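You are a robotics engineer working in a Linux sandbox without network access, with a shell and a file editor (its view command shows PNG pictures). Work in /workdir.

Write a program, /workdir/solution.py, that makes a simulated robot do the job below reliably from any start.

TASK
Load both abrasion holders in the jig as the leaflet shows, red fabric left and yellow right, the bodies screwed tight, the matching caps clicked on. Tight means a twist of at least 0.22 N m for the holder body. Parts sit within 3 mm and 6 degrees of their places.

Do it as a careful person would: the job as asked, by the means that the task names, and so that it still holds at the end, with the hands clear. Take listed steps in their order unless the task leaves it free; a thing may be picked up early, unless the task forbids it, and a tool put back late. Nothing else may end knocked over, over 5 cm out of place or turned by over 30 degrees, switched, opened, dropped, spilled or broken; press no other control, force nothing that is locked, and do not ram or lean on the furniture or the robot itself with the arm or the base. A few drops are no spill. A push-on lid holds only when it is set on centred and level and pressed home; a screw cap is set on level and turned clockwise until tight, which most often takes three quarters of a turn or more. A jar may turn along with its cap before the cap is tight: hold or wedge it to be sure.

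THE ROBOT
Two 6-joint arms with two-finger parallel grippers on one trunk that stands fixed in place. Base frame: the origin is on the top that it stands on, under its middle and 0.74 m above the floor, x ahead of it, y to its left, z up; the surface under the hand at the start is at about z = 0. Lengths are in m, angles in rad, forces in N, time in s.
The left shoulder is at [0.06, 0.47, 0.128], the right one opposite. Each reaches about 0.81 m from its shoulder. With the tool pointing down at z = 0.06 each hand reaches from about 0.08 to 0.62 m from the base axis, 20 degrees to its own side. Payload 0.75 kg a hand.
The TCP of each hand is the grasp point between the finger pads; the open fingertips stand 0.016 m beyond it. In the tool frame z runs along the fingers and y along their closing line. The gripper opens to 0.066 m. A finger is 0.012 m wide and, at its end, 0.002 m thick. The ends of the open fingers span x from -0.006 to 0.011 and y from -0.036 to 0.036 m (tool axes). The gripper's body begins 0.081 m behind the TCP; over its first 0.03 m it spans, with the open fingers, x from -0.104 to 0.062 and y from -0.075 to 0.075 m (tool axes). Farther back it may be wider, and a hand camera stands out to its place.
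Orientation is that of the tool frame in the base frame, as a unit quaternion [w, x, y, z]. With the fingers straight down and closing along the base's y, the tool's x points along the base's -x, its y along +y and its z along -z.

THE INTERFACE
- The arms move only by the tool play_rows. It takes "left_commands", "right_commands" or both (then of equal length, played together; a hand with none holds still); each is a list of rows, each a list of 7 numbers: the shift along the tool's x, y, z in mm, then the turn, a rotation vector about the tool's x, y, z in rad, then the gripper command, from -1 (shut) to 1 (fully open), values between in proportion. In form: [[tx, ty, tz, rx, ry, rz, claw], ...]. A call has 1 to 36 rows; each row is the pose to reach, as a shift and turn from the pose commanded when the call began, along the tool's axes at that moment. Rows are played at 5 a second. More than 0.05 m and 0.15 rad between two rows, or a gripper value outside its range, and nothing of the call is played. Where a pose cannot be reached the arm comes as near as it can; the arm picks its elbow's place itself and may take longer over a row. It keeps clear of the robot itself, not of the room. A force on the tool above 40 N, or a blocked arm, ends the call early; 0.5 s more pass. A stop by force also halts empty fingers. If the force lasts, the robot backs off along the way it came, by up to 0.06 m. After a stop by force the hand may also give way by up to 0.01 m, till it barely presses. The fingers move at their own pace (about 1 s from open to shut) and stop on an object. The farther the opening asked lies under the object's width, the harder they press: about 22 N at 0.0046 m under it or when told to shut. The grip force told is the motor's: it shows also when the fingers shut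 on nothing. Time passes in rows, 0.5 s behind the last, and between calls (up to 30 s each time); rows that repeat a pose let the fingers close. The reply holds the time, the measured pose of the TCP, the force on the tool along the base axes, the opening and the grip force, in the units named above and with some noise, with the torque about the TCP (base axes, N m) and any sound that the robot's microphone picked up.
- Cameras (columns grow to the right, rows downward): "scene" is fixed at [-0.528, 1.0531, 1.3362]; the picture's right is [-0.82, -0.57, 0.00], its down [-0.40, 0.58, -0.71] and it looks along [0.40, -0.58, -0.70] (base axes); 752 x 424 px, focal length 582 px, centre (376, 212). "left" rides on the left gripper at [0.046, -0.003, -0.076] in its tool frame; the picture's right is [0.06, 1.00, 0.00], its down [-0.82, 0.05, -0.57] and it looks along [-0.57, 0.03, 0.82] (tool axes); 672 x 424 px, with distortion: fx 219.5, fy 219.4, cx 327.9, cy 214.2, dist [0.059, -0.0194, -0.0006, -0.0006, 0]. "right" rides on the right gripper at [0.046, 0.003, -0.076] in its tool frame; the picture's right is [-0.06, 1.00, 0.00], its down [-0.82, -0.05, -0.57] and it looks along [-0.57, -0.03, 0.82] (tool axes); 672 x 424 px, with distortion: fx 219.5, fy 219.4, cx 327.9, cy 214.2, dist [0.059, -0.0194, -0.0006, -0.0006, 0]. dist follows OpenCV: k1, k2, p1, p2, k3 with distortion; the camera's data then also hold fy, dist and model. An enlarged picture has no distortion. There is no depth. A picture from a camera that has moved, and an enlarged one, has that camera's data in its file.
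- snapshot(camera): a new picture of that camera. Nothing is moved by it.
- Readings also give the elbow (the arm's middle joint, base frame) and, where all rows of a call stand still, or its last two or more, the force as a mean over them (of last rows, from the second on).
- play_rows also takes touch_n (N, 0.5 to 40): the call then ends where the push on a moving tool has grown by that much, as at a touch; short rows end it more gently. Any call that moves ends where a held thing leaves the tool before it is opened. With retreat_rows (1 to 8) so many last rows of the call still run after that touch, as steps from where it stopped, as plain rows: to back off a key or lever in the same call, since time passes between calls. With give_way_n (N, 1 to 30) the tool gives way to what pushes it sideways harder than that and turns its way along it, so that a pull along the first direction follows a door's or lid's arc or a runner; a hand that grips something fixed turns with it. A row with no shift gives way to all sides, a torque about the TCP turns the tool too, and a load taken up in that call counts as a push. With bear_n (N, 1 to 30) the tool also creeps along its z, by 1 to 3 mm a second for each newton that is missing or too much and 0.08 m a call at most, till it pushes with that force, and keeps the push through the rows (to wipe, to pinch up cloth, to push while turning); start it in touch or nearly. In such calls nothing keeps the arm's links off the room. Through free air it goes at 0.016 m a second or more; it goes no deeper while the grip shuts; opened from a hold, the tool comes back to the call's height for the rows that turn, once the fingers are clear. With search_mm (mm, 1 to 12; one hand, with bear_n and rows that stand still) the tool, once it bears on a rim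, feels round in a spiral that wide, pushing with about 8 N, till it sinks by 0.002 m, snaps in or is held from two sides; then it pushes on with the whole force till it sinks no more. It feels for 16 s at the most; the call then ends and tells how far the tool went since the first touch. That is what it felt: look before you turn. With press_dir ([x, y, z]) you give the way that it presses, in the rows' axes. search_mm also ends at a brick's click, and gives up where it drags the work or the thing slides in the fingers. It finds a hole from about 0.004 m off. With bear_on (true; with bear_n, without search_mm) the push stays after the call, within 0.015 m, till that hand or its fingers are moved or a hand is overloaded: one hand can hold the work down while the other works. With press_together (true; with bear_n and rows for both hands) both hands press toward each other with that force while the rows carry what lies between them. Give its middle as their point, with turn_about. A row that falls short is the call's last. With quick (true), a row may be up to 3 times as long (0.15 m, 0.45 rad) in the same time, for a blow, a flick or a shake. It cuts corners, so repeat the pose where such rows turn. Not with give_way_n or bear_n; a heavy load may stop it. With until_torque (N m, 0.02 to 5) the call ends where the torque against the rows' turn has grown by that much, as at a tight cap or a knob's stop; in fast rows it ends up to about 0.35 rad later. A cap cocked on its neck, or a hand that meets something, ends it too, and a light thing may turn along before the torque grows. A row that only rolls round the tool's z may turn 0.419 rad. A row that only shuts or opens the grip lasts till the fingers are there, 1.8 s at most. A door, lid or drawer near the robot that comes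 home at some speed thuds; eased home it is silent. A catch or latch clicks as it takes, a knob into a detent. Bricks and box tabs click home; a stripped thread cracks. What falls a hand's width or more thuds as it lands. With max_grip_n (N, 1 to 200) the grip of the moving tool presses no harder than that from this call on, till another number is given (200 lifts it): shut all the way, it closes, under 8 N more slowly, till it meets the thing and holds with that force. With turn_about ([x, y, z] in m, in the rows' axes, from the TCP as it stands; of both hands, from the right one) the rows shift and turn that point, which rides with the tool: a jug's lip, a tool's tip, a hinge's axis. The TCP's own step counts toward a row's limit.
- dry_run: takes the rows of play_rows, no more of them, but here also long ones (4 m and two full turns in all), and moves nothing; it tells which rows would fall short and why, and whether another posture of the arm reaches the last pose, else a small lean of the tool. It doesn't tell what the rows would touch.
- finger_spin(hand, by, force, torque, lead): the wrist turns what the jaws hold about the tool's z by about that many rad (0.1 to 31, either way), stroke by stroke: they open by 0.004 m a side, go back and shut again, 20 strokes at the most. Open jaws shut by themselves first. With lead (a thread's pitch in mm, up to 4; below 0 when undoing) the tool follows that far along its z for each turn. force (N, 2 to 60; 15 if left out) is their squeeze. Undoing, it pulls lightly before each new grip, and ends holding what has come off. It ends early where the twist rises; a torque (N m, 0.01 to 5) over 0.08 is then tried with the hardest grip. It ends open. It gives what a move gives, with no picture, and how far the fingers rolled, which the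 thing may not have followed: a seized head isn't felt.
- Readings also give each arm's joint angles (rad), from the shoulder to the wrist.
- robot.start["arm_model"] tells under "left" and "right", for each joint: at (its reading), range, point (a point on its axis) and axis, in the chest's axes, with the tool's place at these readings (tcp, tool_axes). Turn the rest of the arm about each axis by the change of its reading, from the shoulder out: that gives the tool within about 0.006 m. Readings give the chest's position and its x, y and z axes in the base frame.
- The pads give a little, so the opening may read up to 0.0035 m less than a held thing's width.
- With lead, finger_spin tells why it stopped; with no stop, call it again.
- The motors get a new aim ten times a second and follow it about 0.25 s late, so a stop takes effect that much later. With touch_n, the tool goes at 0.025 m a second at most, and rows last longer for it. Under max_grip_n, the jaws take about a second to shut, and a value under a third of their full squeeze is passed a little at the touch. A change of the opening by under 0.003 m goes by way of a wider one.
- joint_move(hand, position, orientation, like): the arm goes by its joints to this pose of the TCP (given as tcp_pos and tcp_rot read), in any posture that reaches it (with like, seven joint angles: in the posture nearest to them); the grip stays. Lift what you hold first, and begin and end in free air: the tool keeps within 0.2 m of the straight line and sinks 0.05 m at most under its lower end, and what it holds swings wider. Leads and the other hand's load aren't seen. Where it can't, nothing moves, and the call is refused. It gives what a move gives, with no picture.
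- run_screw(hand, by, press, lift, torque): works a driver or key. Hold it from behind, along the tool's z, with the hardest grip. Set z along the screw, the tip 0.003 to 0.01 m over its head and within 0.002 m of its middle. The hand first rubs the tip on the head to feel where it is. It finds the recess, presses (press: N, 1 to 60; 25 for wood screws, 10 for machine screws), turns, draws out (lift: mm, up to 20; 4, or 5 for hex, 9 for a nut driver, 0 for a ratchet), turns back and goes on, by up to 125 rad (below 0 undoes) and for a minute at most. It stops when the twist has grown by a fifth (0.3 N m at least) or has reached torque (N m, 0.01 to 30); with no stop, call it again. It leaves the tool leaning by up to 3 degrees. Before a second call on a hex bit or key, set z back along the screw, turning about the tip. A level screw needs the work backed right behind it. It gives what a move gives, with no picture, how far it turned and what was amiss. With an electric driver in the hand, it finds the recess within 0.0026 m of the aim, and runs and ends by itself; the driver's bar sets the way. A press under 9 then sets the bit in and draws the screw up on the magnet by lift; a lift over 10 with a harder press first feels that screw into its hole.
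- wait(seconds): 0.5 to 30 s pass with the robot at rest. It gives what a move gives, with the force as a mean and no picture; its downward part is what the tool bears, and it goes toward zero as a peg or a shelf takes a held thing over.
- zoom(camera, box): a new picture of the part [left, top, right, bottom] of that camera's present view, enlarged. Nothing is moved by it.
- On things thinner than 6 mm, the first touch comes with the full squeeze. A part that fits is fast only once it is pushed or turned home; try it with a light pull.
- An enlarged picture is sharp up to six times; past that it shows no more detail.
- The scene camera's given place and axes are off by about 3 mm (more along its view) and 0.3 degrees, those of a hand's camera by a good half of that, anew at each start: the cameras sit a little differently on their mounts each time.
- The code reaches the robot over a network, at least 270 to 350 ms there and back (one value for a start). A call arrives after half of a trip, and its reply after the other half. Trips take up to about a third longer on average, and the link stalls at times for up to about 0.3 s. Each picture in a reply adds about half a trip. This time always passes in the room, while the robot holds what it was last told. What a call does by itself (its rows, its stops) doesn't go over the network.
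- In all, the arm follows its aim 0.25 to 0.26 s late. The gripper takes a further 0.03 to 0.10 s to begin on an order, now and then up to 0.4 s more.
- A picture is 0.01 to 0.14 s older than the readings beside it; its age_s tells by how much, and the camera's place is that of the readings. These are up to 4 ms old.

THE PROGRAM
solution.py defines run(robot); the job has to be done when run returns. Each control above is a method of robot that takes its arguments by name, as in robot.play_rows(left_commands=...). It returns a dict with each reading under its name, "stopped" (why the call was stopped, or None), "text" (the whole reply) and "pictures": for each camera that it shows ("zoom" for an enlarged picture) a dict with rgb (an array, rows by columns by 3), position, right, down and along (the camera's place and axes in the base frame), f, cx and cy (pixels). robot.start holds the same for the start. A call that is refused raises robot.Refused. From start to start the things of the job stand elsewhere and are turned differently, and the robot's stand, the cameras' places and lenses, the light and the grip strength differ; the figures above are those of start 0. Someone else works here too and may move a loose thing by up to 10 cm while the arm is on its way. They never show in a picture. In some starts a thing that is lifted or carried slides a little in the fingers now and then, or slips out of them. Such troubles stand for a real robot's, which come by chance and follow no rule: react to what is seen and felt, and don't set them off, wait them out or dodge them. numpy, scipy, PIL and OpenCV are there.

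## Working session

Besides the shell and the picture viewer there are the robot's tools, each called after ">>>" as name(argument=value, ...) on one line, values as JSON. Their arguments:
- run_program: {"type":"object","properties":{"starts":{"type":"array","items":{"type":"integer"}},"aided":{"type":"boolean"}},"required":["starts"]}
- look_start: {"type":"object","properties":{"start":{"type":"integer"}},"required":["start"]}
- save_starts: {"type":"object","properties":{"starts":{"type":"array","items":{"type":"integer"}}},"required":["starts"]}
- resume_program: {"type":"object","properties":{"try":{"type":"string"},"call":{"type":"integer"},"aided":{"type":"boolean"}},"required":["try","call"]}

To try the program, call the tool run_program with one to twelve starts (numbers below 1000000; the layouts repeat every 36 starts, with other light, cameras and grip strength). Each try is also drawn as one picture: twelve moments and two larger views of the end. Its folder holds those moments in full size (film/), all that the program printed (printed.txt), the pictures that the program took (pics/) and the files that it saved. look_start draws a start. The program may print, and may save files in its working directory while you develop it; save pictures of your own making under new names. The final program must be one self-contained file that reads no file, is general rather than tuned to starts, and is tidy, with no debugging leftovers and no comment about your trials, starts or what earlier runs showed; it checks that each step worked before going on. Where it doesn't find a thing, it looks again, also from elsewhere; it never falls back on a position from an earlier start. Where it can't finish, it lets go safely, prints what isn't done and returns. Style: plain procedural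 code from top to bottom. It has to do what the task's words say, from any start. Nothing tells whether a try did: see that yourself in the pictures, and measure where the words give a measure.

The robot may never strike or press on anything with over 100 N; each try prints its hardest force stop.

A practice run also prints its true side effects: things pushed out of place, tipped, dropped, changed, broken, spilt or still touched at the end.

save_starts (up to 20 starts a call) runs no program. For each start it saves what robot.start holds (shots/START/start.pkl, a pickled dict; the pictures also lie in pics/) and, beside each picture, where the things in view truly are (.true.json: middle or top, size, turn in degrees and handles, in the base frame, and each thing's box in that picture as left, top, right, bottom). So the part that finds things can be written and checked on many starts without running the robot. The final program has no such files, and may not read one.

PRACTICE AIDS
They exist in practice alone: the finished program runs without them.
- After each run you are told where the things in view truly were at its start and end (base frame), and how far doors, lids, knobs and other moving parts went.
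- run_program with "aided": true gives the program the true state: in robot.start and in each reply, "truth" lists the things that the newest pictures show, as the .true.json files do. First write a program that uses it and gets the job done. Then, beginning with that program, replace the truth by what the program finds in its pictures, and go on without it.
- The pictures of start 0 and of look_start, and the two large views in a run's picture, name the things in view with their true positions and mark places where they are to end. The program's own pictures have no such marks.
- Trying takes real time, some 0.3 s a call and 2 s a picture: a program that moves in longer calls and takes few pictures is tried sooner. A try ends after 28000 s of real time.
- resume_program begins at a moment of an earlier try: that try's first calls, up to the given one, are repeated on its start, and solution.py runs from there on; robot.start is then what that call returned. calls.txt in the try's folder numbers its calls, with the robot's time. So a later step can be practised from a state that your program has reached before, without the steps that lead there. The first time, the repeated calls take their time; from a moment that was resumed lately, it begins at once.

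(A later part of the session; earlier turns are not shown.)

```bash
cd /workdir/dev; cat p1.py; cat build.py; cat dbg.py
```

```text
"""Load two abrasion holders in the jig, in the order of the leaflet.

Each arm first calibrates its joint offsets by looking at the jig. All parts are then found,
gripped, measured in the fingers, set in and checked with the hand cameras.
Lengths are in metres; poses are true poses of the TCP unless they are called "read".
"""
from types import SimpleNamespace

import cv2
import numpy as np
from scipy.spatial.transform import Rotation
import pickle, time  #dbg
np.set_printoptions(suppress=True, linewidth=250)  #dbg
LOG = []  #dbg
TEXT = []  #dbg
def note(*a): TEXT.append(' '.join(str(np.round(x, 2)) if isinstance(x, (np.ndarray, float, np.floating)) else str(x) for x in a))  #dbg
def dump(robot, full=True): full and pickle.dump(dict(log=LOG, start={k: v for k, v in robot.start.items() if k != "pictures"}), open("log.pkl", "wb")); open('notes.txt', 'w').write('\n'.join(TEXT) + '\n')  #dbg

UP = np.array([0.0, 0.0, 1.0])
JOINTS = [0, 1, 3, 4, 5, 6]     # the joints of the arm model that move
TIP = 0.0154                    # fingertips beyond the TCP
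OPEN = 0.066                    # widest opening
REACH = 0.594                   # farthest that the wrist is sent from the shoulder
# Calibration: joint offsets, shoulder and elbow flex, shift of the base, turn of the camera mount,
# shift of the camera mount. These are the spreads expected of them.
CALIBRATION_SPREAD = np.array([0.06, 0.02, 0.02, 0.08, 0.05, 0.05, 0.02, 0.01, 0.03, 0.03, 0.002,
                               0.003, 0.003, 0.003, 0.0005, 0.0005, 0.0005])
# Joint offsets from which a pose is approached, so that friction always holds the joints back alike.
RUN_UP = np.array([0.008, -0.02, -0.035, 0.02, 0.045, 0.06])


class Trouble(Exception):
    """A step did not work."""


# ---------------------------------------------------------------- kinematics

def turn(vector):
    return cv2.Rodrigues(np.asarray(vector, float))[0]


def turn_vector(matrix):
    return Rotation.from_matrix(matrix).as_rotvec()


def unit(v):
    return v / (np.linalg.norm(v, axis=-1, keepdims=True) + 1e-12)


def wrap(angle, period=2 * np.pi):
    return (angle + period / 2) % period - period / 2


def downward(yaw, lean=0.0):
    """Tool axes with the camera looking toward the heading yaw, and the fingers down or leaning toward it."""
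    return turn(UP * yaw) @ np.diag([-1.0, 1.0, -1.0]) @ turn([0, -lean, 0])


def heading(R):
    return np.arctan2(-R[0, 1], R[1, 1])


def leaning(R):
    return np.arctan2(-R[2, 0], -R[2, 2])


def forward(hand, q):
    """Pose of the TCP, Jacobian and joint places for joint angles q."""
    R, t = np.eye(3), np.zeros(3)
    axes, points = np.zeros((6, 3)), np.zeros((6, 3))
    for i in range(6):
        axes[i], points[i] = R @ hand.axes[i], R @ hand.points[i] + t
        R = R @ turn(hand.axes[i] * (q[i] - hand.zero[i]))
        t = points[i] - R @ hand.points[i]
    p = R @ hand.tcp + t
    return p, R @ hand.tool, np.vstack([np.cross(axes, p - points).T, axes.T]), points


def inverse(hand, p, R, q):
    for _ in range(40):
        at, axes, jacobian, _ = forward(hand, q)
        error = np.r_[p - at, turn_vector(R @ axes.T)]
        if np.abs(error).max() < 1e-5:
            return q
        step = np.linalg.solve(jacobian.T @ jacobian + 1e-6 * np.eye(6), jacobian.T @ error)
        q = q + step * min(1.0, 0.3 / np.abs(step).max())
    raise Trouble("a pose is out of reach")


def levers(hand, q):
    """How far the wrist stands out from the shoulder and from the elbow."""
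    points = forward(hand, q)[3]
    return np.linalg.norm((points[4] - points[1])[:2]), np.linalg.norm((points[4] - points[2])[:2])


def joint_errors(hand, q):
    shoulder, elbow = levers(hand, q)
    errors = hand.calibration[:6].copy()
    errors[1:3] += hand.calibration[6:8] * [shoulder - 0.45, elbow - 0.28]
    return errors


def true_pose(hand, q):
    p, R = forward(hand, q + joint_errors(hand, q))[:2]
    return p + hand.calibration[8:11] + hand.trim, R


def joints_for(hand, p, R, near):
    """Read joint angles at which the tool truly has this pose."""
    q = inverse(hand, p - hand.calibration[8:11] - hand.trim, R, near)
    q = q - joint_errors(hand, q)
    if (q < hand.ranges[:, 0]).any() or (q > hand.ranges[:, 1]).any():
        raise Trouble("a pose is beyond a joint's range")
    return q


def shoulder(hand):
    return (hand.points[1] + hand.calibration[8:11])[:2]


def ceiling(hand, p, R=downward(0)):
    """The highest that the TCP gets over p with these tool axes."""
    fingers = R[:, 2] * hand.wrist_length
    out = np.linalg.norm((p - fingers)[:2] - shoulder(hand))
    return hand.points[1][2] + fingers[2] + np.sqrt(REACH ** 2 - out ** 2) if out < REACH else -1.0


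def bearing(hand, p):
    x, y = p[:2] - shoulder(hand)
    return np.arctan2(y, x)


def unwrapped(hand, p, R):
    """The heading of a pose, counted as the wrist's last joint has to turn for it."""
    return bearing(hand, p) + wrap(heading(R) - bearing(hand, p))


def can_stand(hand, p, R):
    return (p[2] <= ceiling(hand, p, R) and np.linalg.norm(p[:2] - shoulder(hand)) > 0.1
            and abs(unwrapped(hand, p, R) - bearing(hand, p)) < 2.8)


# ---------------------------------------------------------------- moving

def new_hand(robot, name):
    model = robot.start["arm_model"][name]
    chest = np.array(robot.start["chest position"])
    hand = SimpleNamespace(
        robot=robot, name=name, side=1 if name == "left" else -1,
        zero=np.array(model["at"])[JOINTS], axes=unit(np.array(model["axis"])[JOINTS]),
        ranges=np.array(model["range"])[JOINTS],
        points=np.array(model["point"])[JOINTS] + chest, tcp=np.array(model["tcp"]) + chest,
        tool=Rotation.from_matrix(np.array(model["tool_axes"]).T).as_matrix(),
        calibration=np.zeros(len(CALIBRATION_SPREAD)), trim=np.zeros(3), views=[],
        lag=np.zeros(6), lifting=False, adrift=True, opening=OPEN, heard="",
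        load=None, held=None, gripped=None, lean=0.0)
    hand.wrist_length = np.linalg.norm(hand.tcp - hand.points[4])
    take_reading(hand, robot.start)
    hand.command = hand.q.copy()
    hand.aim = hand.q.copy()
    seen = robot.start["pictures"][name]
    p, R = forward(hand, hand.q)[:2]
    hand.mount = R.T @ (seen["position"] - p)
    hand.mount_axes = R.T @ picture_axes(seen)
    hand.mount_shift = np.zeros(3)
    hand.lens = lens(seen)
    return hand


def lens(picture):
    return dict(focus=np.array([picture["f"], picture.get("fy", picture["f"])]), size=picture["rgb"].shape[1::-1],
                centre=np.array([picture["cx"], picture["cy"]]), dist=picture.get("dist", np.zeros(5)))


def picture_axes(picture):
    return Rotation.from_matrix(np.array([picture["right"], picture["down"], picture["along"]]).T).as_matrix()


def take_reading(hand, reply):
    w, x, y, z = reply[hand.name + "_tcp_rot"]
    hand.q = inverse(hand, np.array(reply[hand.name + "_tcp_pos"]), Rotation.from_quat([x, y, z, w]).as_matrix(),
                     np.array(reply[hand.name + "_joint angles"])[JOINTS])
    hand.width = reply[hand.name + "_grip_width"]
    hand.torque = reply[hand.name + "_torque"][2]
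    hand.heard += "".join(line for line in reply.get("text", "").splitlines() if line.startswith("heard"))
    hand.reply = reply  #dbg


def pose(hand):
    return true_pose(hand, hand.q)


def rows_for(hand, commands):
    p0, R0 = forward(hand, hand.command)[:2]
    claw = float(np.clip(2 * hand.opening / OPEN - 1, -1, 1))
    poses = [forward(hand, q)[:2] for q in commands]
    return [[*(R0.T @ (p - p0) * 1000).tolist(), *turn_vector(R0.T @ R).tolist(), claw] for p, R in poses]


def play(hand, commands, **options):
    """Play joint commands as rows. Returns why the call was stopped, or None."""
    for first in range(0, len(commands), 36):
        part = commands[first:first + 36]
        reply = hand.robot.play_rows(**{hand.name + "_commands": rows_for(hand, part)}, **options)
        take_reading(hand, reply)
        hand.command = part[-1]
        LOG.append(dict(kind='move', h=hand.name, cmd=part[-1], aim=hand.aim, q=hand.q, pose=pose(hand), r={k: v for k, v in reply.items() if k.startswith(hand.name) or k == 't'}, n=len(part)))  #dbg
        extra = [l for l in reply['text'].split('\n') if not l.startswith(('t:', 'left', 'right', 'chest', 'truth'))]  #dbg
        if extra: note('   reply', len(LOG), reply['t'], extra)  #dbg
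        if reply["stopped"]:
            hand.command, hand.aim, hand.lifting, hand.adrift = hand.q.copy(), hand.q.copy(), False, True
            return reply["stopped"]
    return None


def anchor(hand):
    """Rows count from the commanded pose, which is known only roughly after a stop: set it anew, in free air."""
    if hand.adrift:
        p, R = forward(hand, hand.command)[:2]
        x, y, z, w = Rotation.from_matrix(R).as_quat().tolist()
        reply = hand.robot.joint_move(hand=hand.name, position=p.tolist(), orientation=[w, x, y, z],
                                      like=np.insert(hand.command, 2, 0).tolist())
        before = hand.q  #dbg
        take_reading(hand, reply)
        note('   anchor', reply['t'], (hand.q - before) * 1000, (hand.q - hand.command) * 1000, [l for l in reply['text'].split('\n') if not l.startswith(('t:', 'left', 'right', 'chest', 'truth'))])  #dbg
        hand.adrift = False


def drive(hand, aims):
    """Take the joints through aims, which nothing should stop."""
    stopped = play(hand, commands_for(hand, aims))
    if stopped:
        raise Trouble(f"the {hand.name} arm was stopped ({stopped})")


def commands_for(hand, aims):
    """Commands that take the joints through aims despite their friction, in rows of allowed length."""
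    commands, last = [], hand.command
    for aim in aims:
        if abs(aim[1] - hand.aim[1]) > 0.002:
            hand.lifting = aim[1] < hand.aim[1]
        hand.aim = aim
        command = aim - hand.lag
        if hand.lifting:
            command[1] -= 0.008 + 0.065 * levers(hand, aim)[0]
        (p0, R0), (p1, R1) = forward(hand, last)[:2], forward(hand, command)[:2]
        steps = int(max(np.linalg.norm(p1 - p0) / 0.047, np.linalg.norm(turn_vector(R0.T @ R1)) / 0.146)) + 1
        commands += [last + (command - last) * (i + 1) / steps for i in range(steps)]
        last = command
    return commands


def line(hand, p0, R0, p1, R1, step):
    """Poses along a straight move, without its beginning."""
    roll = unwrapped(hand, p1, R1) - unwrapped(hand, p0, R0)
    rest = turn_vector(R1 @ R0.T @ turn(-UP * roll))
    count = int(max(np.linalg.norm(p1 - p0) / step, (abs(roll) + np.linalg.norm(rest)) / 0.135)) + 1
    return [(p0 + (p1 - p0) * s, turn(rest * s) @ turn(UP * roll * s) @ R0) for s in np.arange(1, count + 1) / count]


def aims_for(hand, poses):
    aims = [hand.aim]
    for p, R in poses:
        aims.append(joints_for(hand, p, R, aims[-1]))
    return aims[1:]


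def aimed_pose(hand):
    return true_pose(hand, hand.aim)


def move(hand, p, R, step=0.03):
    """Move the tool in a straight line."""
    aims = aims_for(hand, line(hand, *aimed_pose(hand), p, R, step))
    drive(hand, aims + aims[-1:] * 2)


def settle(hand, p, R, across, tries=5, point=np.zeros(3), lead=None):
    """Approach a pose from above again and again, learning the joints' lag, until this point of the tool is in place.

    The aims in lead are passed through first.
    """
    aims = aims_for(hand, line(hand, *aimed_pose(hand), p + UP * 0.008, R, 0.012)) if lead is None else lead
    goal = joints_for(hand, p, R, aims[-1])
    for attempt in range(tries):
        drive(hand, aims + [goal + RUN_UP * share for share in (1, 1, 0.65, 0.35, 0.12, 0, 0)])
        aims = []
        at, axes = pose(hand)
        error, twist = at + axes @ point - p - R @ point, turn_vector(axes @ R.T)
        note('   settle', attempt, error * 1000, (hand.q - goal) * 1000, hand.lag * 1000)  #dbg
        miss, limit = np.linalg.norm(error), across * (1 + 0.25 * attempt)
        if miss > 0.03:
            hand.command, hand.aim, hand.lag, hand.adrift = hand.q.copy(), hand.q.copy(), np.zeros(6), True
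            raise Trouble(f"the {hand.name} arm fell short")
        done = (np.linalg.norm(error[:2]) < limit and abs(error[2]) < limit + 0.0006
                and np.linalg.norm(twist[:2]) < 0.008 + 10 * limit and abs(twist[2]) < 0.008 + 10 * limit)
        if done and across < 0.002:
            return
        hand.lag = hand.lag + (hand.q - goal) * (0.9 if miss > 0.005 else 0.5 if attempt < 2 else 0.35)
        if done:
            return
    if miss > 0.004 + 2 * across:
        raise Trouble(f"the {hand.name} arm does not come to rest where it is sent")


def set_opening(hand, opening):
    hand.opening = opening
    if play(hand, [hand.command] * 2):
        raise Trouble(f"the {hand.name} hand was stopped")
"""build.py [final] [RESUME=path] [STOP=n]"""
import sys,re
src=''.join(open('/workdir/dev/'+f).read() for f in('p1.py','dbg.py','p2a.py','p2b.py','p2c.py','p2d.py','p3a.py','p3b.py'))
opt=dict(a.split('=') for a in sys.argv[1:] if '=' in a)
if 'final' in sys.argv:
    out=[]; dedent=None
    for l in src.split('\n'):
        ind=len(l)-len(l.lstrip())
        if dedent is not None and l.strip():
            if ind>dedent: l=l[4:]
            else: dedent=None
        if l.endswith('#dbg-if'): dedent=ind; continue
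        if not l.endswith('#dbg'): out.append(l)
    src='\n'.join(out)
else:
    src+=f"RESUME = {opt.get('RESUME')!r}\nSTOP = {opt.get('STOP',9)}\n"
open(opt.get('OUT','/workdir/solution.py'),'w').write(src); compile(src,'s','exec'); print(len(src.split('\n')),'lines')
import copy, os  #dbg
class Counting:  #dbg
    def __init__(s, r, n=0): s.r, s.n, s.start, s.Refused, s.t = r, n, r.start, r.Refused, 0  #dbg
    def __getattr__(s, k):  #dbg
        def f(**a):  #dbg
            s.n += 1; r = getattr(s.r, k)(**a); s.t = r.get('t', s.t); s.last = r  #dbg
            if 'truth' in r and r['truth']: s.truth = r['truth']  #dbg
            return r  #dbg
        return f  #dbg
def checkpoint(job, label):  #dbg
    robot = job.hands[0].robot; note('== checkpoint', robot.n, label, 't', robot.t)  #dbg
    for h in job.hands: h.robot = None  #dbg
    pickle.dump(job, open(f'ck{robot.n}.pkl', 'wb')); dump(robot, False)  #dbg
    for h in job.hands: h.robot = robot  #dbg
def restore(robot, path):  #dbg
    job = pickle.load(open(path, 'rb')); robot.n = int(path.split('ck')[-1][:-4])  #dbg
    for h in job.hands: h.robot = robot  #dbg
    return job  #dbg
```

```bash
cd /workdir/dev; cat p2a.py
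```

```text
# ---------------------------------------------------------------- pictures

def camera_pose(hand, q):
    p, R = true_pose(hand, q)
    return (p + R @ (hand.mount + hand.mount_shift + hand.calibration[14:17]),
            R @ turn(hand.calibration[11:14]) @ hand.mount_axes)


def look(hand, box=None):
    """A new picture of the hand's camera, or an enlarged part of it, with the camera's true pose."""
    if box is None:
        picture = hand.robot.snapshot(camera=hand.name)["pictures"][hand.name]
    else:
        picture = hand.robot.zoom(camera=hand.name, box=box)["pictures"]["zoom"]
    R = picture_axes(picture) @ hand.mount_axes.T
    hand.q = inverse(hand, picture["position"] - R @ hand.mount, R, hand.q)
    view = SimpleNamespace(rgb=picture["rgb"].astype(np.float32), q=hand.q, width=hand.width, **lens(picture))
    view.p, view.R = camera_pose(hand, view.q)
    view.tool, view.load = pose(hand), [load_pose(hand)] if hand.load else []
    LOG.append(dict(kind='pic', h=hand.name, view=dict(vars(view), rgb=cv2.imencode('.png', picture['rgb'], [cv2.IMWRITE_PNG_COMPRESSION, 1])[1]), hand={k: v for k, v in vars(hand).items() if k not in ('robot', 'views', 'reply', 'load')}, t=hand.reply['t'], truth=getattr(hand.robot, 'truth', None)))  #dbg
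    view.index = len(LOG) - 1  #dbg
    return view


def look_closely(hand, middle, size):
    """An enlarged picture of a ball of this radius round middle."""
    p, R = camera_pose(hand, hand.q)
    camera = SimpleNamespace(p=p, R=R, **hand.lens)
    whole = np.array(camera.size)
    part = whole * np.clip(2.6 * size * camera.focus[0] / ((middle - p) @ R[:, 2]) / whole[1], 1 / 3, 0.8)
    corner = np.clip(project(camera, middle) - part / 2, 0, whole - part)
    return look(hand, [int(v) for v in (*corner, *(corner + part))])


def project(view, points):
    local = (points - view.p) @ view.R
    depth = np.maximum(local[..., 2], 1e-3)
    x, y = local[..., 0] / depth, local[..., 1] / depth
    k1, k2, p1, p2 = view.dist[:4]
    r2 = np.minimum(x * x + y * y, 3.6)
    radial = 1 + k1 * r2 + k2 * r2 * r2
    return view.centre + view.focus * np.stack([x * radial + 2 * p1 * x * y + p2 * (r2 + 2 * x * x),
                                                y * radial + p1 * (r2 + 2 * y * y) + 2 * p2 * x * y], -1)


def sample(image, pixels, outside=0.0):
    """Image values at a two-dimensional array of pixel places."""
    return cv2.remap(image, (pixels - 0.5).astype(np.float32), None, cv2.INTER_LINEAR,
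                     borderMode=cv2.BORDER_CONSTANT, borderValue=(outside,) * 3)


def blueness(view):
    return view.rgb[..., 2] - 0.5 * (view.rgb[..., 0] + view.rgb[..., 1])


# ---------------------------------------------------------------- the jig as a calibration target

POCKET = 0.05                   # each pocket from the middle of the jig
PLATE_TOP = 0.008


def hexagon(apothem, yaw=0.0):
    angles = yaw + np.pi / 6 + np.arange(6) * np.pi / 3
    return np.c_[np.cos(angles), np.sin(angles)] * apothem / np.cos(np.pi / 6)


def rectangle(x0, x1, half_width):
    return np.array([[x0, -half_width], [x1, -half_width], [x1, half_width], [x0, half_width]])


def prism_outline(corners, low, high, eye, hollow=False, spacing=0.004):
    """Points, tangents and outward normals of a prism's outline as seen from eye."""
    points, tangents, normals = [], [], []
    for a, b in zip(corners, np.roll(corners, -1, 0)):
        along = unit(b - a)
        normal = np.array([along[1], -along[0]]) * (-1 if hollow else 1)
        z = low if (eye[:2] - a) @ normal > 0 else high
        count = max(3, int(np.linalg.norm(b - a) / spacing))
        for s in (np.arange(count) + 0.8) / (count + 0.6):
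            points.append([*(a + (b - a) * s), z])
            tangents.append([*along, 0])
            normals.append([*normal, 0])
    return np.array(points), np.array(tangents), np.array(normals)


def jig_edges(jig, eye):
    """Edges of the jig's blue: points, tangents and normals that lead out of the blue."""
    eye = eye - jig
    outlines = [prism_outline(rectangle(-0.05, 0.0397, 0.0947), 0.002, 0.0066, eye)]
    dark = [prism_outline(rectangle(-0.048, -0.0388, 0.05), PLATE_TOP, PLATE_TOP, eye)]
    for y in (POCKET, -POCKET):
        dark.append(prism_outline(hexagon(0.03035) + [0, y], PLATE_TOP, 0.0123, eye))
        dark.append(prism_outline(hexagon(0.0258) + [0, y], PLATE_TOP, 0.01115, eye, hollow=True))
    outlines += [(points, tangents, -normals) for points, tangents, normals in dark]
    points, tangents, normals = (np.concatenate(column) for column in zip(*outlines))
    return points + jig, tangents, normals


def edge_profiles(view, image, points, tangents, normals, width):
    """Steps of the image across edges, within width pixels: pixels, normals, offsets and steps."""
    pixels = project(view, points)
    along = unit(project(view, points + tangents * 1e-4) - pixels)
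    across = np.c_[along[:, 1], -along[:, 0]]
    across *= np.where(((project(view, points + normals * 1e-4) - pixels) * across).sum(1) < 0, -1, 1)[:, None]
    offsets = np.arange(-width - 1.5, width + 1.6, 0.5)
    places = pixels[:, None] + across[:, None] * offsets[None, :, None]
    values = sum(sample(image, places + along[:, None] * k) for k in (-1, 0, 1)) / 3
    return pixels, across, offsets[2:-2], values[:, :-4] - values[:, 4:]


def peaks(offsets, strength, preference=1.0):
    """Offset and height of the best peak in each row of strength."""
    inner = strength[:, 1:-1]
    is_peak = (inner >= strength[:, :-2]) & (inner >= strength[:, 2:])
    best = (np.where(is_peak, strength[:, 1:-1], 0) * preference).argmax(1) + 1
    rows = np.arange(len(best))
    before, at, after = strength[rows, best - 1], strength[rows, best], strength[rows, best + 1]
    shift = np.clip(0.25 * (before - after) / np.minimum(before - 2 * at + after, -1e-6), -0.25, 0.25)
    return offsets[best] + shift, np.where(is_peak[rows, best - 1], at, 0)


def robust_fit(residuals, spread, start, scale, rounds=4):
    """Minimise outlier-proof residuals (pixels) under a prior of this spread about zero."""
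    x = start.copy()
    steps = np.minimum(spread, 1e-3) * 0.01
    for _ in range(rounds):
        r = residuals(x)
        slope = np.stack([(residuals(x + np.eye(len(x))[i] * steps[i]) - r) / steps[i] for i in range(len(x))], 1)
        weights = 1 / (1 + (r / scale) ** 2) / max(scale, 0.6) ** 2
        information = slope.T @ (slope * weights[:, None])
        x = x - np.linalg.solve(information + np.diag(spread ** -2.0), slope.T @ (weights * r) + x / spread ** 2)
    return x, residuals(x), information


def shifted(view, x):
    return SimpleNamespace(**dict(vars(view), p=view.p + x[:3], R=turn(x[3:]) @ view.R))


def in_picture(view, pixels, border=4):
    height, width = view.rgb.shape[:2]
    return (pixels > border).all(-1) & (pixels < [width - border, height - border]).all(-1)


# Outline of a finger as its camera sees it, and three of its edges with their outward normals;
# in millimetres along the tool's axes, y counted from the pad.
FINGER_OUTLINE = np.array([[10.5, 0, 15.3], [21.5, 18.2, -38.7], [28.3, 22.7, -48.2], [26.7, 26.8, -53.4],
                           [23.8, 26.5, -57.8], [19.9, 26, -60.1], [12, 36, -64], [-18, 40, -70],
                           [-18.4, 7.7, -66], [-31.5, 9, -52], [-1.5, 0, 15.3]])
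FINGER_EDGES = np.array([[[10.52, -0.07, 15.28], [-1.48, -0.07, 15.28], [0, -1, 0]],
                         [[-1.48, -0.07, 15.28], [-17.94, 4.55, -30], [0, -1, 0]],
                         [[7.99, 3.07, 15.28], [12.7, 9.93, -5], [1, 0, 0]]])


def finger_points(view, points, side):
    p, R = view.tool
    return p + (points / 1000 + [0, view.width / 2, 0]) * [1, side, 1] @ R.T


def finger_mask(view, margin=4):
    """Where the fingers hide the view."""
    mask = np.zeros(view.rgb.shape[:2], np.float32)
    outline = np.concatenate([np.linspace(a, b, 6) for a, b in zip(FINGER_OUTLINE, np.roll(FINGER_OUTLINE, -1, 0))])
    for side in (1, -1):
        polygon = [np.clip(project(view, finger_points(view, outline, side)), -9000, 9000).astype(np.int32)]
        cv2.fillPoly(mask, polygon, 1)
        cv2.polylines(mask, polygon, True, 1, int(2 * margin * view.focus[0] / 220) + 1)
    return mask


def calibrate_mount(hand, view):
    """Find where the camera truly sits on the hand, from the edges of its open fingers."""
    view = SimpleNamespace(**dict(vars(view), p=hand.mount, R=hand.mount_axes, tool=(np.zeros(3), np.eye(3))))
    shares = np.linspace(0.2, 0.85, 14)[:, None]
    points = np.concatenate([a + (b - a) * shares for a, b, _ in FINGER_EDGES])
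    points = np.concatenate([finger_points(view, points, side) for side in (1, -1)])
    tangents, normals = (np.repeat(np.concatenate([v, v * [1, -1, 1]]), len(shares), 0)
                         for v in (unit(FINGER_EDGES[:, 1] - FINGER_EDGES[:, 0]), FINGER_EDGES[:, 2]))
    x, spread = np.zeros(6), np.array([0.003] * 3 + [1e-5] * 3)
    for width in (12, 8, 5, 3, 2):
        pixels, across, offsets, steps = edge_profiles(shifted(view, x), view.rgb.max(2), points, tangents, normals, width)
        offset, strength = peaks(offsets, -steps)
        good = strength > 15
        found = (pixels + across * offset[:, None])[good]
        x, r, _ = robust_fit(lambda x: ((project(shifted(view, x), points[good]) - found) * across[good]).sum(1),
                             spread, x, max(0.3, width / 5))
    note('   mount', hand.name, x[:3] * 1000, good.mean(), np.median(np.abs(r)))  #dbg
    if (np.abs(r) < 0.6).sum() < 0.7 * len(points):
        return False
    hand.mount_shift = x[:3]
    return True


def fit_jig(view, jig, widths, spread, start=np.zeros(6), covered=0):
    """The camera's pose that makes the jig's edges fit, and how well that is known; None if they do not."""
    blue, hidden = blueness(view), finger_mask(view) + covered
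    x = start
    for width in widths:
        moved = shifted(view, x)
        points, tangents, normals = jig_edges(jig, moved.p)
        pixels, across, offsets, steps = edge_profiles(moved, blue, points, tangents, normals, width)
        offset, strength = peaks(offsets, steps)
        free = in_picture(view, pixels) & (sample(hidden, pixels[None])[0] < 0.1)
        good = free & (strength > 0.25 * np.percentile(blue, 99.7))
        if good.sum() < 40:
            return None
        found = (pixels + across * offset[:, None])[good]
        x, r, information = robust_fit(lambda x: ((project(shifted(view, x), points[good]) - found) * across[good]).sum(1),
                                       spread, x, max(0.35, width / 5))
    share = (np.abs(r) < 0.7).sum() / free.sum()
    note('   jig fit', view.index, x[:3] * 1000, np.degrees(x[3:]), good.sum(), share, np.median(np.abs(r)))  #dbg
    if share < 0.55:
        return None
    moved = shifted(view, x)
    return SimpleNamespace(q=view.q, p=moved.p, R=moved.R, information=information)


def rough_jig_fit(view, jig):
    """Fit the jig in a picture whose pose may be some degrees and centimetres off."""
    blue = np.clip(blueness(view) / 60, -0.3, 1) * (1 - finger_mask(view))
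    inside = jig + [[x, y, PLATE_TOP] for x in np.linspace(-0.046, 0.035, 7) for y in np.linspace(-0.09, 0.09, 13)]
    around = jig + np.array([[x, y, 0] for x in (-0.058, 0.048) for y in np.linspace(-0.1, 0.1, 20)]
                            + [[x, y, 0] for y in (-0.103, 0.103) for x in np.linspace(-0.05, 0.04, 10)])

    def score(x):
        moved = shifted(view, x)
        return (sample(blue, project(moved, inside)[None]).mean()
                - np.maximum(sample(blue, project(moved, around)[None]), 0).mean())

    slides = np.arange(-0.06, 0.061, 0.01)
    x = max((np.array([a, b, 0, 0, 0, 0.0]) for a in slides for b in slides), key=score)
    for size in (2, 2, 1, 1, 1, 0.5, 0.5):
        for axis, step in enumerate((0.003, 0.003, 0.005, 0.02, 0.02, 0.02)):
            change = np.eye(6)[axis] * step * size
            if axis >= 3:
                change[:3] = np.cross(change[3:], view.p + x[:3] - jig)
            x = max((x + change * k for k in (0, -1, 1, -2, 2)), key=score)
    return fit_jig(view, jig, (8, 8, 5, 3, 2, 2), np.array([0.05] * 3 + [0.1] * 3), x)


def recalibrate(hand):
    """Fit the arm's calibration to all its views of the jig."""
    for _ in range(4):
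        matrix = np.diag(CALIBRATION_SPREAD ** -2.0)
        vector = -matrix @ hand.calibration
        for seen in hand.views:
            tcp, tool, jacobian, _ = forward(hand, seen.q + joint_errors(hand, seen.q))
            p, R = camera_pose(hand, seen.q)
            slope = np.zeros((6, len(vector)))
            slope[:3, :6] = jacobian[:3] + np.cross(jacobian[3:].T, tool @ hand.mount).T
            slope[3:, :6] = jacobian[3:]
            slope[:, 6:8] = slope[:, 1:3] * (np.array(levers(hand, seen.q)) - [0.45, 0.28])
            slope[:3, 8:11], slope[3:, 11:14], slope[:3, 14:17] = np.eye(3), tool, tool
            miss = np.r_[seen.p - p + hand.trim, turn_vector(seen.R @ R.T)]
            weight = np.linalg.inv(np.linalg.inv(seen.information) + np.diag([0.0002] * 3 + [0.001] * 3) ** 2)
            weight = weight / np.sqrt(1 + miss @ weight @ miss / 30)
            matrix += slope.T @ weight @ slope
            vector += slope.T @ weight @ miss
        hand.calibration = hand.calibration + np.linalg.solve(matrix, vector)
    note('   cal', hand.name, hand.calibration * 1000)  #dbg


def ground_map(view, image, z, area, cell):
    """The picture drawn on the level z; rows run along x and columns along y."""
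    x, y = np.meshgrid(np.arange(area[0], area[1], cell), np.arange(area[2], area[3], cell), indexing="ij")
    return sample(image, project(view, np.stack([x, y, np.full_like(x, z)], -1)))


def spot_jig(view):
    """Middle of a blue patch of the jig's size, or None."""
    area, cell = (0.05, 0.55, -0.35, 0.35), 0.003
    blue = ground_map(view, (blueness(view) > 35).astype(np.float32), PLATE_TOP, area, cell)
    score = 2 * cv2.boxFilter(blue, -1, (61, 29), normalize=False) - cv2.boxFilter(blue, -1, (81, 49), normalize=False)
    row, column = np.unravel_index(score.argmax(), score.shape)
    if score[row, column] < 0.45 * 61 * 29:
        return None
    return np.array([area[0] + row * cell + 0.005, area[2] + column * cell, 0.0])
```

```bash
cd /workdir/dev; cat p2b.py p2d.py
```

```text
# ---------------------------------------------------------------- the parts in pictures

# Half section of each kind of part as (radius, height) in millimetres. The nut's base is a hexagon.
SECTIONS = {kind: np.array(corners) / 1000 for kind, corners in {
    "nut": [(14.3, 0), (25, 0), (25, 8), (22, 8), (22, 13), (20.4, 13.9), (19.6, 13), (19.6, 2.4), (14.3, 2)],
    "fabric": [(0, 0.3), (18.9, 0.3), (18.9, 1.8), (0, 1.8)],
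    "foam": [(0, 0.4), (18.9, 0.4), (18.9, 3.9), (0, 3.9)],
    "insert": [(0, 0.4), (19.1, 0.4), (19.1, 5.7), (18.25, 6.7), (6, 6.7), (6, 16.4), (4.65, 18.4), (0, 18.4)],
    "body": [(5.1, 1.4), (25.7, 1.4), (25.7, 15.3), (10.9, 16.1), (10.9, 40.4), (6.1, 41), (5.1, 39.9)],
    "spindle": [(0, 0), (5, 0), (5, 50), (9, 50), (9, 53.3), (5, 53.5), (5, 90.7), (3.7, 92), (0, 92)],
    "weight": [(5.4, 0.3), (26, 0.3), (26, 23), (25, 24), (6.3, 24), (5.4, 23)],
    "cap": [(0, 0), (9, 0), (9, 14.6), (7.5, 16), (0, 16)],
}.items()}
RASTERS = {kind: cv2.erode(cv2.fillPoly(np.zeros((960, 280), np.float32), [np.int32(section * 1e4 + [0, 5])], 1),
                           np.ones((5, 5))) for kind, section in SECTIONS.items()}


def radius(kind):
    return 0.029 if kind == "nut" else SECTIONS[kind][:, 0].max()


def height(kind):
    return SECTIONS[kind][:, 1].max()


def placed(kind, p, R=np.eye(3)):
    """A part with the middle of its foot at p."""
    return SimpleNamespace(kind=kind, p=np.array(p, float), R=R)


def is_inside(solid, points):
    local = (points - solid.p) @ solid.R
    r = np.hypot(local[..., 0], local[..., 1])
    if solid.kind == "nut":
        flats = np.abs(local[..., :2] @ np.array([[1, 0.5, -0.5], [0, 0.866, 0.866]])).max(-1)
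        r = np.where(r > 0.023, np.maximum(flats, 0.023), r)
    return sample(RASTERS[solid.kind], np.stack([r * 1e4 + 0.5, local[..., 2] * 1e4 + 5.5], -1)) > 0.5


def is_hidden(points, eye, solids):
    rays = points[:, None] + unit(eye - points)[:, None] * (0.0006 + 0.11 * np.linspace(0, 1, 90) ** 1.7)[:, None]
    return np.any([is_inside(solid, rays).any(1) for solid in solids], 0)


def part_edges(part, eye, others=(), count=None):
    """The edges of a part that show from eye: points, at most count of them, and tangents in the part's own frame."""
    section, local = SECTIONS[part.kind], (eye - part.p) @ part.R
    points, tangents = [], []

    def add_line(a, b):
        count = max(2, int(np.linalg.norm(b - a) / 0.002))
        points.append(a + (b - a) * ((np.arange(count) + 0.8) / (count + 0.6))[:, None])
        tangents.append(np.tile(unit(b - a), (count, 1)))

    for (r, z), (next_r, next_z) in zip(section, np.roll(section, -1, 0)):
        if part.kind == "nut" and r == 0.025:
            corners = np.c_[hexagon(r), np.full(6, z)]
            for a, b in zip(corners, np.roll(corners, -1, 0)):
                add_line(a, b)
        elif r > 0:
            angles = np.linspace(0, 2 * np.pi, max(20, int(r * 2200)), endpoint=False)
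            points.append(np.c_[r * np.cos(angles), r * np.sin(angles), np.full_like(angles, z)])
            tangents.append(np.c_[-np.sin(angles), np.cos(angles), 0 * angles])
            if next_r == r and next_z > z + 0.005 and np.hypot(*local[:2]) > r:
                for sign in (1, -1):
                    angle = np.arctan2(local[1], local[0]) + sign * np.arccos(r / np.hypot(*local[:2]))
                    add_line(*np.array([[r * np.cos(angle), r * np.sin(angle), level] for level in (z, next_z)]))
    points, tangents = np.concatenate(points), np.concatenate(tangents)
    if count is not None:
        some = np.linspace(0, len(points) - 1, 2 * count).astype(int)
        points, tangents = points[some], tangents[some]
    shown = np.flatnonzero(~is_hidden(part.p + points @ part.R.T, eye, [part, *others]))
    if count is not None and len(shown) > count:
        shown = shown[np.linspace(0, len(shown) - 1, count).astype(int)]
    return points[shown], tangents[shown]


def prepare(view):
    """Add to a view what the fits need: its tones, what the fingers hide, and its colours against the mat's."""
    if hasattr(view, "tones"):
        return
    view.tones = cv2.GaussianBlur(np.log(view.rgb + 15), (0, 0), 0.7)
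    view.hidden = finger_mask(view)
    light = view.tones[..., 1]
    red, blue = view.tones[..., 0] - light, view.tones[..., 2] - light
    mat = (view.hidden == 0) & (red < -0.09) & (blue < -0.01)
    if mat.sum() < 500:
        mat = view.hidden == 0
    light, red, blue = (channel - np.median(channel[mat][::7]) for channel in (light, red, blue))

    def ramp(values, zero, one):
        return np.clip((values - zero) / (one - zero), 0, 1)

    grey = ramp(red, 0.06, 0.13) * ramp(red, 0.5, 0.4) * ramp(blue, -0.18, -0.08) * ramp(blue, 0.4, 0.3)
    view.brass = ramp(view.tones[..., 0] - view.tones[..., 2], 0.15, 0.45)
    view.colours = {"red": ramp(red, 0.45, 0.7),
                    "yellow": ramp(blue, -0.08, -0.2) * ramp(red, 0.04, 0.12) * ramp(red, 0.75, 0.6),
                    "pale": grey * ramp(light, -0.5, -0.25),
                    "black": np.maximum(grey * ramp(light, 0.5, 0.0), ramp(light, -0.4, -0.7) * ramp(red, 0.5, 0.4))}


def free_edges(view, part, others, floor):
    """The part's edges that show in the view: points in the part's frame, and tangents in the world."""
    points, tangents = part_edges(part, view.p, others)
    world = part.p + points @ part.R.T
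    pixels = project(view, world)
    free = in_picture(view, pixels) & (world[:, 2] > floor)
    if free.any():
        free &= sample(view.hidden, pixels[None])[0] < 0.1
    return points[free], tangents[free] @ part.R.T


def centre(part):
    return part.p + part.R[:, 2] * height(part.kind) / 2


def pixels_per_metre(view, part):
    return view.focus[0] / max((centre(part) - view.p) @ view.R[:, 2], 0.05)


def support(views, part, others=(), floor=-1.0):
    """How well the pictures bear out a part at this pose, from 0 to 1."""
    matches = []
    for view in views:
        points, tangents = free_edges(view, part, others, floor)
        if len(points):
            leeway = max(0.5, np.round(0.0005 * pixels_per_metre(view, part)) / 2)
            offsets, steps = edge_profiles(view, view.tones, part.p + points @ part.R.T, tangents, tangents,
                                           3 * leeway + 0.5)[2:]
            strength = np.linalg.norm(steps, axis=2)
            on_edge = strength[:, np.abs(offsets) <= leeway].max(1)
            matches += list(np.minimum(on_edge / 0.25, 1) * (on_edge / (strength.max(1) + 1e-6)) ** 2)
    return np.mean(matches) if len(matches) >= 15 else 0.0


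def turn_of_flats(views, nut):
    """By how much a nut has to be turned about its axis for its hexagon to match the brass in the pictures."""
    def match(yaw):
        total = 0.0
        for view in views:
            points, _, normals = prism_outline(hexagon(0.025, yaw), 0, 0.008, (view.p - nut.p) @ nut.R, spacing=0.002)
            sides = points + normals * np.array([-0.0012, -0.0005, 0.0005, 0.0012])[:, None, None]
            pixels = project(view, nut.p + sides @ nut.R.T)
            total += ([1, 1, -1, -1] @ sample(view.brass, pixels) * (sample(view.hidden, pixels) < 0.1).all(0)).sum()
        return total

    rough = max(np.arange(-10, 10) * np.pi / 60, key=match)
    return max(rough + np.arange(-4, 5) * 0.01, key=match)


def fit_part(views, part, spread, search, others=(), axes=np.eye(3), pivot=None, floor=-1.0):
    """Fit a part's edges to the pictures, starting from its pose. The result also holds its support.

    spread is how far it may have shifted along, and turned about, the columns of axes; the shifts are
    searched as far as search. What lies under the level floor is taken to be hidden.
    """
    for view in views:
        prepare(view)
    pivot = centre(part) if pivot is None else pivot
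    spread = np.maximum(spread, 1e-6)
    x, spin = np.zeros(6), np.eye(3)
    scale = np.mean([pixels_per_metre(view, part) for view in views])

    def moved(x):
        R = turn(axes @ x[3:])
        return placed(part.kind, pivot + R @ (part.p - pivot) + axes @ x[:3], R @ part.R @ spin)

    def profiles(x, width):
        start, edges, strengths = moved(x), [], []
        for view in views:
            points, tangents = free_edges(view, start, others, floor)
            if len(points):
                pixels, across, offsets, steps = edge_profiles(view, view.tones, start.p + points @ start.R.T,
                                                               tangents, tangents, width)
                edges.append((view, points, pixels, across))
                strengths.append(np.linalg.norm(steps, axis=2))
        if sum(map(len, strengths)) < 15:
            raise Trouble("a part is out of sight")

        def shifts(x):
            at = moved(x)
            return np.concatenate([((project(view, at.p + points @ at.R.T) - pixels) * across).sum(1)
                                   for view, points, pixels, across in edges])

        return offsets, np.concatenate(strengths), shifts

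    try:
        for reach in (search, search / 3):
            offsets, strength, shifts = profiles(x, int(np.clip(1.8 * reach * scale, 3, 120)))
            slope = np.stack([shifts(x + 1e-4 * np.eye(6)[i]) / 1e-4 for i in range(3)])
            strength = cv2.GaussianBlur(np.minimum(strength, 0.35), (0, 1), max(0.5, reach * scale / 7))
            counts = np.minimum(3 * spread[:3] / reach, 1) * [12, 12, 6]
            grid = np.stack(np.meshgrid(*[np.arange(-int(n), int(n) + 1) * reach / 12 for n in counts]), -1).reshape(-1, 3)
            columns = np.clip(np.rint((grid @ slope - offsets[0]) * 2).astype(int), 0, len(offsets) - 1)
            scores = strength[np.arange(len(strength)), columns].mean(1)
            x[:3] += grid[(scores * (1 - 0.02 * (((x[:3] + grid) / spread[:3]) ** 2).sum(1))).argmax()]
        if part.kind == "nut":
            spin = turn(UP * turn_of_flats(views, moved(x)))
        for width in (0.0009, 0.0006, 0.0004):
            width = max(1.5, np.round(width * scale * 2) / 2)
            offsets, strength, shifts = profiles(x, width)
            offset, peak = peaks(offsets, strength, np.exp(-(offsets[1:-1] / width) ** 2))
            x = robust_fit(lambda x: (shifts(x) - offset)[peak > 0.07], spread, x, width / 3, 2)[0]
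    except Trouble:
        x = np.zeros(6)
    fitted = moved(x)
    fitted.support = support(views, fitted, others, floor)
    fitted.x = x  #dbg
    for view in views:  #dbg
        if view.index >= 0: LOG[view.index].setdefault('fits', []).append(dict(start=placed(part.kind, part.p, part.R), fit=fitted, pose=(view.p, view.R), tool=view.tool, args=(spread, search, [placed(o.kind, o.p, o.R) for o in others], axes, pivot, floor)))  #dbg
    return fitted


# ---------------------------------------------------------------- finding a part that has fallen

CELL = 0.0025                   # of the grid on which a fallen part is searched


def colour_of(part):
    return LOOKS[part.name][1] if part.name in LOOKS else "pale"


def axes_toward(axis):
    """A part's axes when its own points along axis."""
    about = np.cross(UP, axis)
    return turn((unit(about) if np.linalg.norm(about) > 1e-6 else np.array([1.0, 0, 0])) * np.arccos(np.clip(axis[2], -1, 1)))


def attitudes(kind):
    """Axes of a part for all the ways it may have come to lie."""
    step = min(0.0048 / max(radius(kind), height(kind) / 2), np.pi / 10)
    tilts = np.linspace(0, np.pi / 2, int(np.pi / 2 / step) + 2)
    if kind == "spindle":
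        tilts = np.r_[0, tilts[tilts > 0.7], np.pi - tilts[tilts > 0.9]]
    elif kind not in ("fabric", "foam", "weight"):
        tilts = np.r_[tilts, np.pi - tilts[:-1]]
    return [axes_toward([np.sin(tilt) * np.cos(way), np.sin(tilt) * np.sin(way), np.cos(tilt)]) for tilt in tilts
            for way in np.linspace(0, 2 * np.pi, int(2 * np.pi * np.sin(tilt) / step) + 1, endpoint=False)]


def material(kind):
    """Some points well inside a part, in its own frame."""
    cloud = np.random.default_rng(0).uniform([-1, -1, 0], 1, (400, 3)) * [radius(kind), radius(kind), height(kind)]
    return cloud[is_inside(placed(kind, np.zeros(3)), cloud[None])[0]][:16]


def known_edges(job, view, others):
    """Where the view shows edges of the jig and of the other parts."""
    points, tangents = jig_edges(job.jig, view.p)[:2]
    ends = [np.stack([points - 0.0025 * tangents, points + 0.0025 * tangents], 1)]
    for other in others:
        points, tangents = part_edges(other, view.p, [each for each in others if each is not other and each.place == "jig"])
        ends.append(other.p + np.stack([points - 0.0015 * tangents, points + 0.0015 * tangents], 1) @ other.R.T)
    lines = np.clip(project(view, np.concatenate(ends)), -9000, 9000).astype(np.int32)
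    return cv2.polylines(np.zeros(view.rgb.shape[:2], np.float32), list(lines), False, 1, int(3 * view.focus[0] / 219))


def evidence(job, view, colour, others, xs, ys, zs):
    """How strongly, from 0 to 5, the view shows new edges of eight directions, and the colour, at each place of a grid."""
    prepare(view)
    eye, pixel = view.p, 0.001
    scales = np.minimum(eye[2] / np.maximum(eye[2] - zs, 0.01), 2.5)[:, None]
    rows, columns = eye[0] + (xs - eye[0]) * scales, eye[1] + (ys - eye[1]) * scales
    area = (rows.min(), rows.max() + 2 * pixel, columns.min(), columns.max() + 2 * pixel)
    tones, shown, new, tint = (ground_map(view, image, 0, area, pixel) for image in (
        view.tones, 1 - view.hidden, 1 - known_edges(job, view, others), view.colours[colour]))
    shown = cv2.erode(shown, np.ones((5, 5))) > 0.9
    along_x, along_y = (cv2.Sobel(tones, -1, *order) / 8 for order in ((0, 1), (1, 0)))
    total = (along_x ** 2 + along_y ** 2).sum(2) + 1e-9
    strength = np.clip(np.sqrt(total) / 0.07 - 0.2, 0, 1) * np.maximum(new, 0.3)
    maps = []
    for angle in np.arange(8) * np.pi / 8:
        across = ((along_y * np.cos(angle) - along_x * np.sin(angle)) ** 2).sum(2) / total
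        maps.append(cv2.dilate((strength * across ** 3).astype(np.float32), np.ones((4, 4))))
    maps = np.rint(5 * np.where(shown, maps + [tint], 0.35)).astype(np.uint8)
    rows, columns = ((rows - area[0]) / pixel).astype(int), ((columns - area[2]) / pixel).astype(int)
    return np.ascontiguousarray(maps[:, rows[:, :, None], columns[:, None, :]])


def rough_poses(job, views, part, others, obstacles, middle, reach):
    """Poses round middle at which the part's edges and colour show, the best first."""
    kind = part.kind
    size = np.hypot(radius(kind), height(kind) / 2)
    count, rim = 2 * int(reach / CELL) + 1, int(size / CELL) + 2
    xs, ys = (middle[i] + (np.arange(count + 2 * rim) - count // 2 - rim) * CELL for i in (0, 1))
    ground = np.zeros((count, count), np.float32)
    for x, y, r, top in obstacles[np.argsort(obstacles[:, 3])]:
        if top < 0.14:
            cv2.circle(ground, (int((y - ys[rim]) / CELL), int((x - xs[rim]) / CELL)), int((r + size) / CELL) + 1,
                       min(top, 0.135 if kind == "cap" else 0.06), -1)
    lifts = np.arange(int(ground.max() / CELL) + 2) * CELL
    carried = lifts[:, None, None] <= ground + CELL
    zs = np.arange(len(lifts) + 2 * rim) * CELL
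    volumes = [evidence(job, view, colour_of(part), others, xs, ys, zs) for view in views]
    inner, poses = material(kind), []
    for R in attitudes(kind):
        lying = placed(kind, -R[:, 2] * height(kind) / 2, R)
        lying.p[2] -= np.concatenate(part_shapes([lying]))[:, 2].min()
        score = 0.0
        for view, volume in zip(views, volumes):
            eye = view.p - np.r_[middle[:2], 0]
            points, tangents = part_edges(lying, eye, count=32)
            points, tangents = lying.p + points @ R.T, tangents @ R.T
            tangents = tangents - (eye - points) * (tangents[:, 2] / (eye - points)[:, 2])[:, None]
            channels = np.rint(np.arctan2(tangents[:, 1], tangents[:, 0]) * 8 / np.pi).astype(int) % 8
            channels = np.r_[channels, np.full(len(inner), 8)]
            cells = np.rint(np.r_[points, lying.p + inner @ R.T] / CELL).astype(int) + [rim, rim, 0]
            votes = np.zeros(carried.shape, np.uint8)
            for channel, (i, j, k) in zip(channels, np.maximum(cells, 0)):
                votes += volume[channel, k:k + len(lifts), i:i + count, j:j + count]
            score = score + votes * np.float32(0.2 / len(channels) / len(views))
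        k, i, j = np.unravel_index((score * carried).argmax(), carried.shape)
        poses.append(placed(kind, lying.p + [xs[rim + i], ys[rim + j], lifts[k]], R))
        poses[-1].score = score[k, i, j]
    return sorted(poses, key=lambda pose: -pose.score)


def spot_part(job, views, part, obstacles, middle, reach):
    """The likeliest pose of a part that lies anyhow round middle, with a score."""
    others = [other for other in job.parts if other is not part and other.place != "lost"
              and np.linalg.norm((other.p - middle)[:2]) < 1.5 * reach + 0.08]
    inner, tried, fits = material(part.kind), [], []
    for rough in rough_poses(job, views, part, others, obstacles, middle, reach):
        alike = [pose for pose in tried if np.linalg.norm(centre(pose) - centre(rough)) < 0.01
                 and pose.R[:, 2] @ rough.R[:, 2] > 0.5]
        if len(alike) >= 3 or any(is_inside(other, (rough.p + inner @ rough.R.T)[None]).mean() > 0.5 for other in others):
            continue
        tried.append(rough)
        near = [other for other in others if np.linalg.norm((other.p - centre(rough))[:2]) < 0.08]
        seen = fit_part(views, rough, np.array([0.003] * 3 + [0.15] * 3), 0.003, near)
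        seen = fit_part(views, seen, np.array([0.002] * 3 + [0.08] * 3), 0.0015, near)
        points = (seen.p + inner @ seen.R.T)[None]
        likeness = np.mean([sample(view.colours[colour_of(part)], project(view, points)) for view in views])
        overlap = max([is_inside(other, points).mean() for other in near] + [(points[..., 2] < -0.001).mean()])
        seen.score = seen.support + 0.3 * (likeness - 1) - overlap
        seen.rough, seen.likeness = rough.score, likeness  #dbg
        fits.append(seen)
        if len(fits) == 14:
            break
    for f in sorted(fits, key=lambda f: -f.score)[:3]: note('   spot', [v.index for v in views], part.name, centre(f) * 1000, f.R[:, 2], 'score', f.score, f.support, f.likeness, f.rough, fits.index(f))  #dbg
    return max(fits, key=lambda seen: seen.score, default=None)
```

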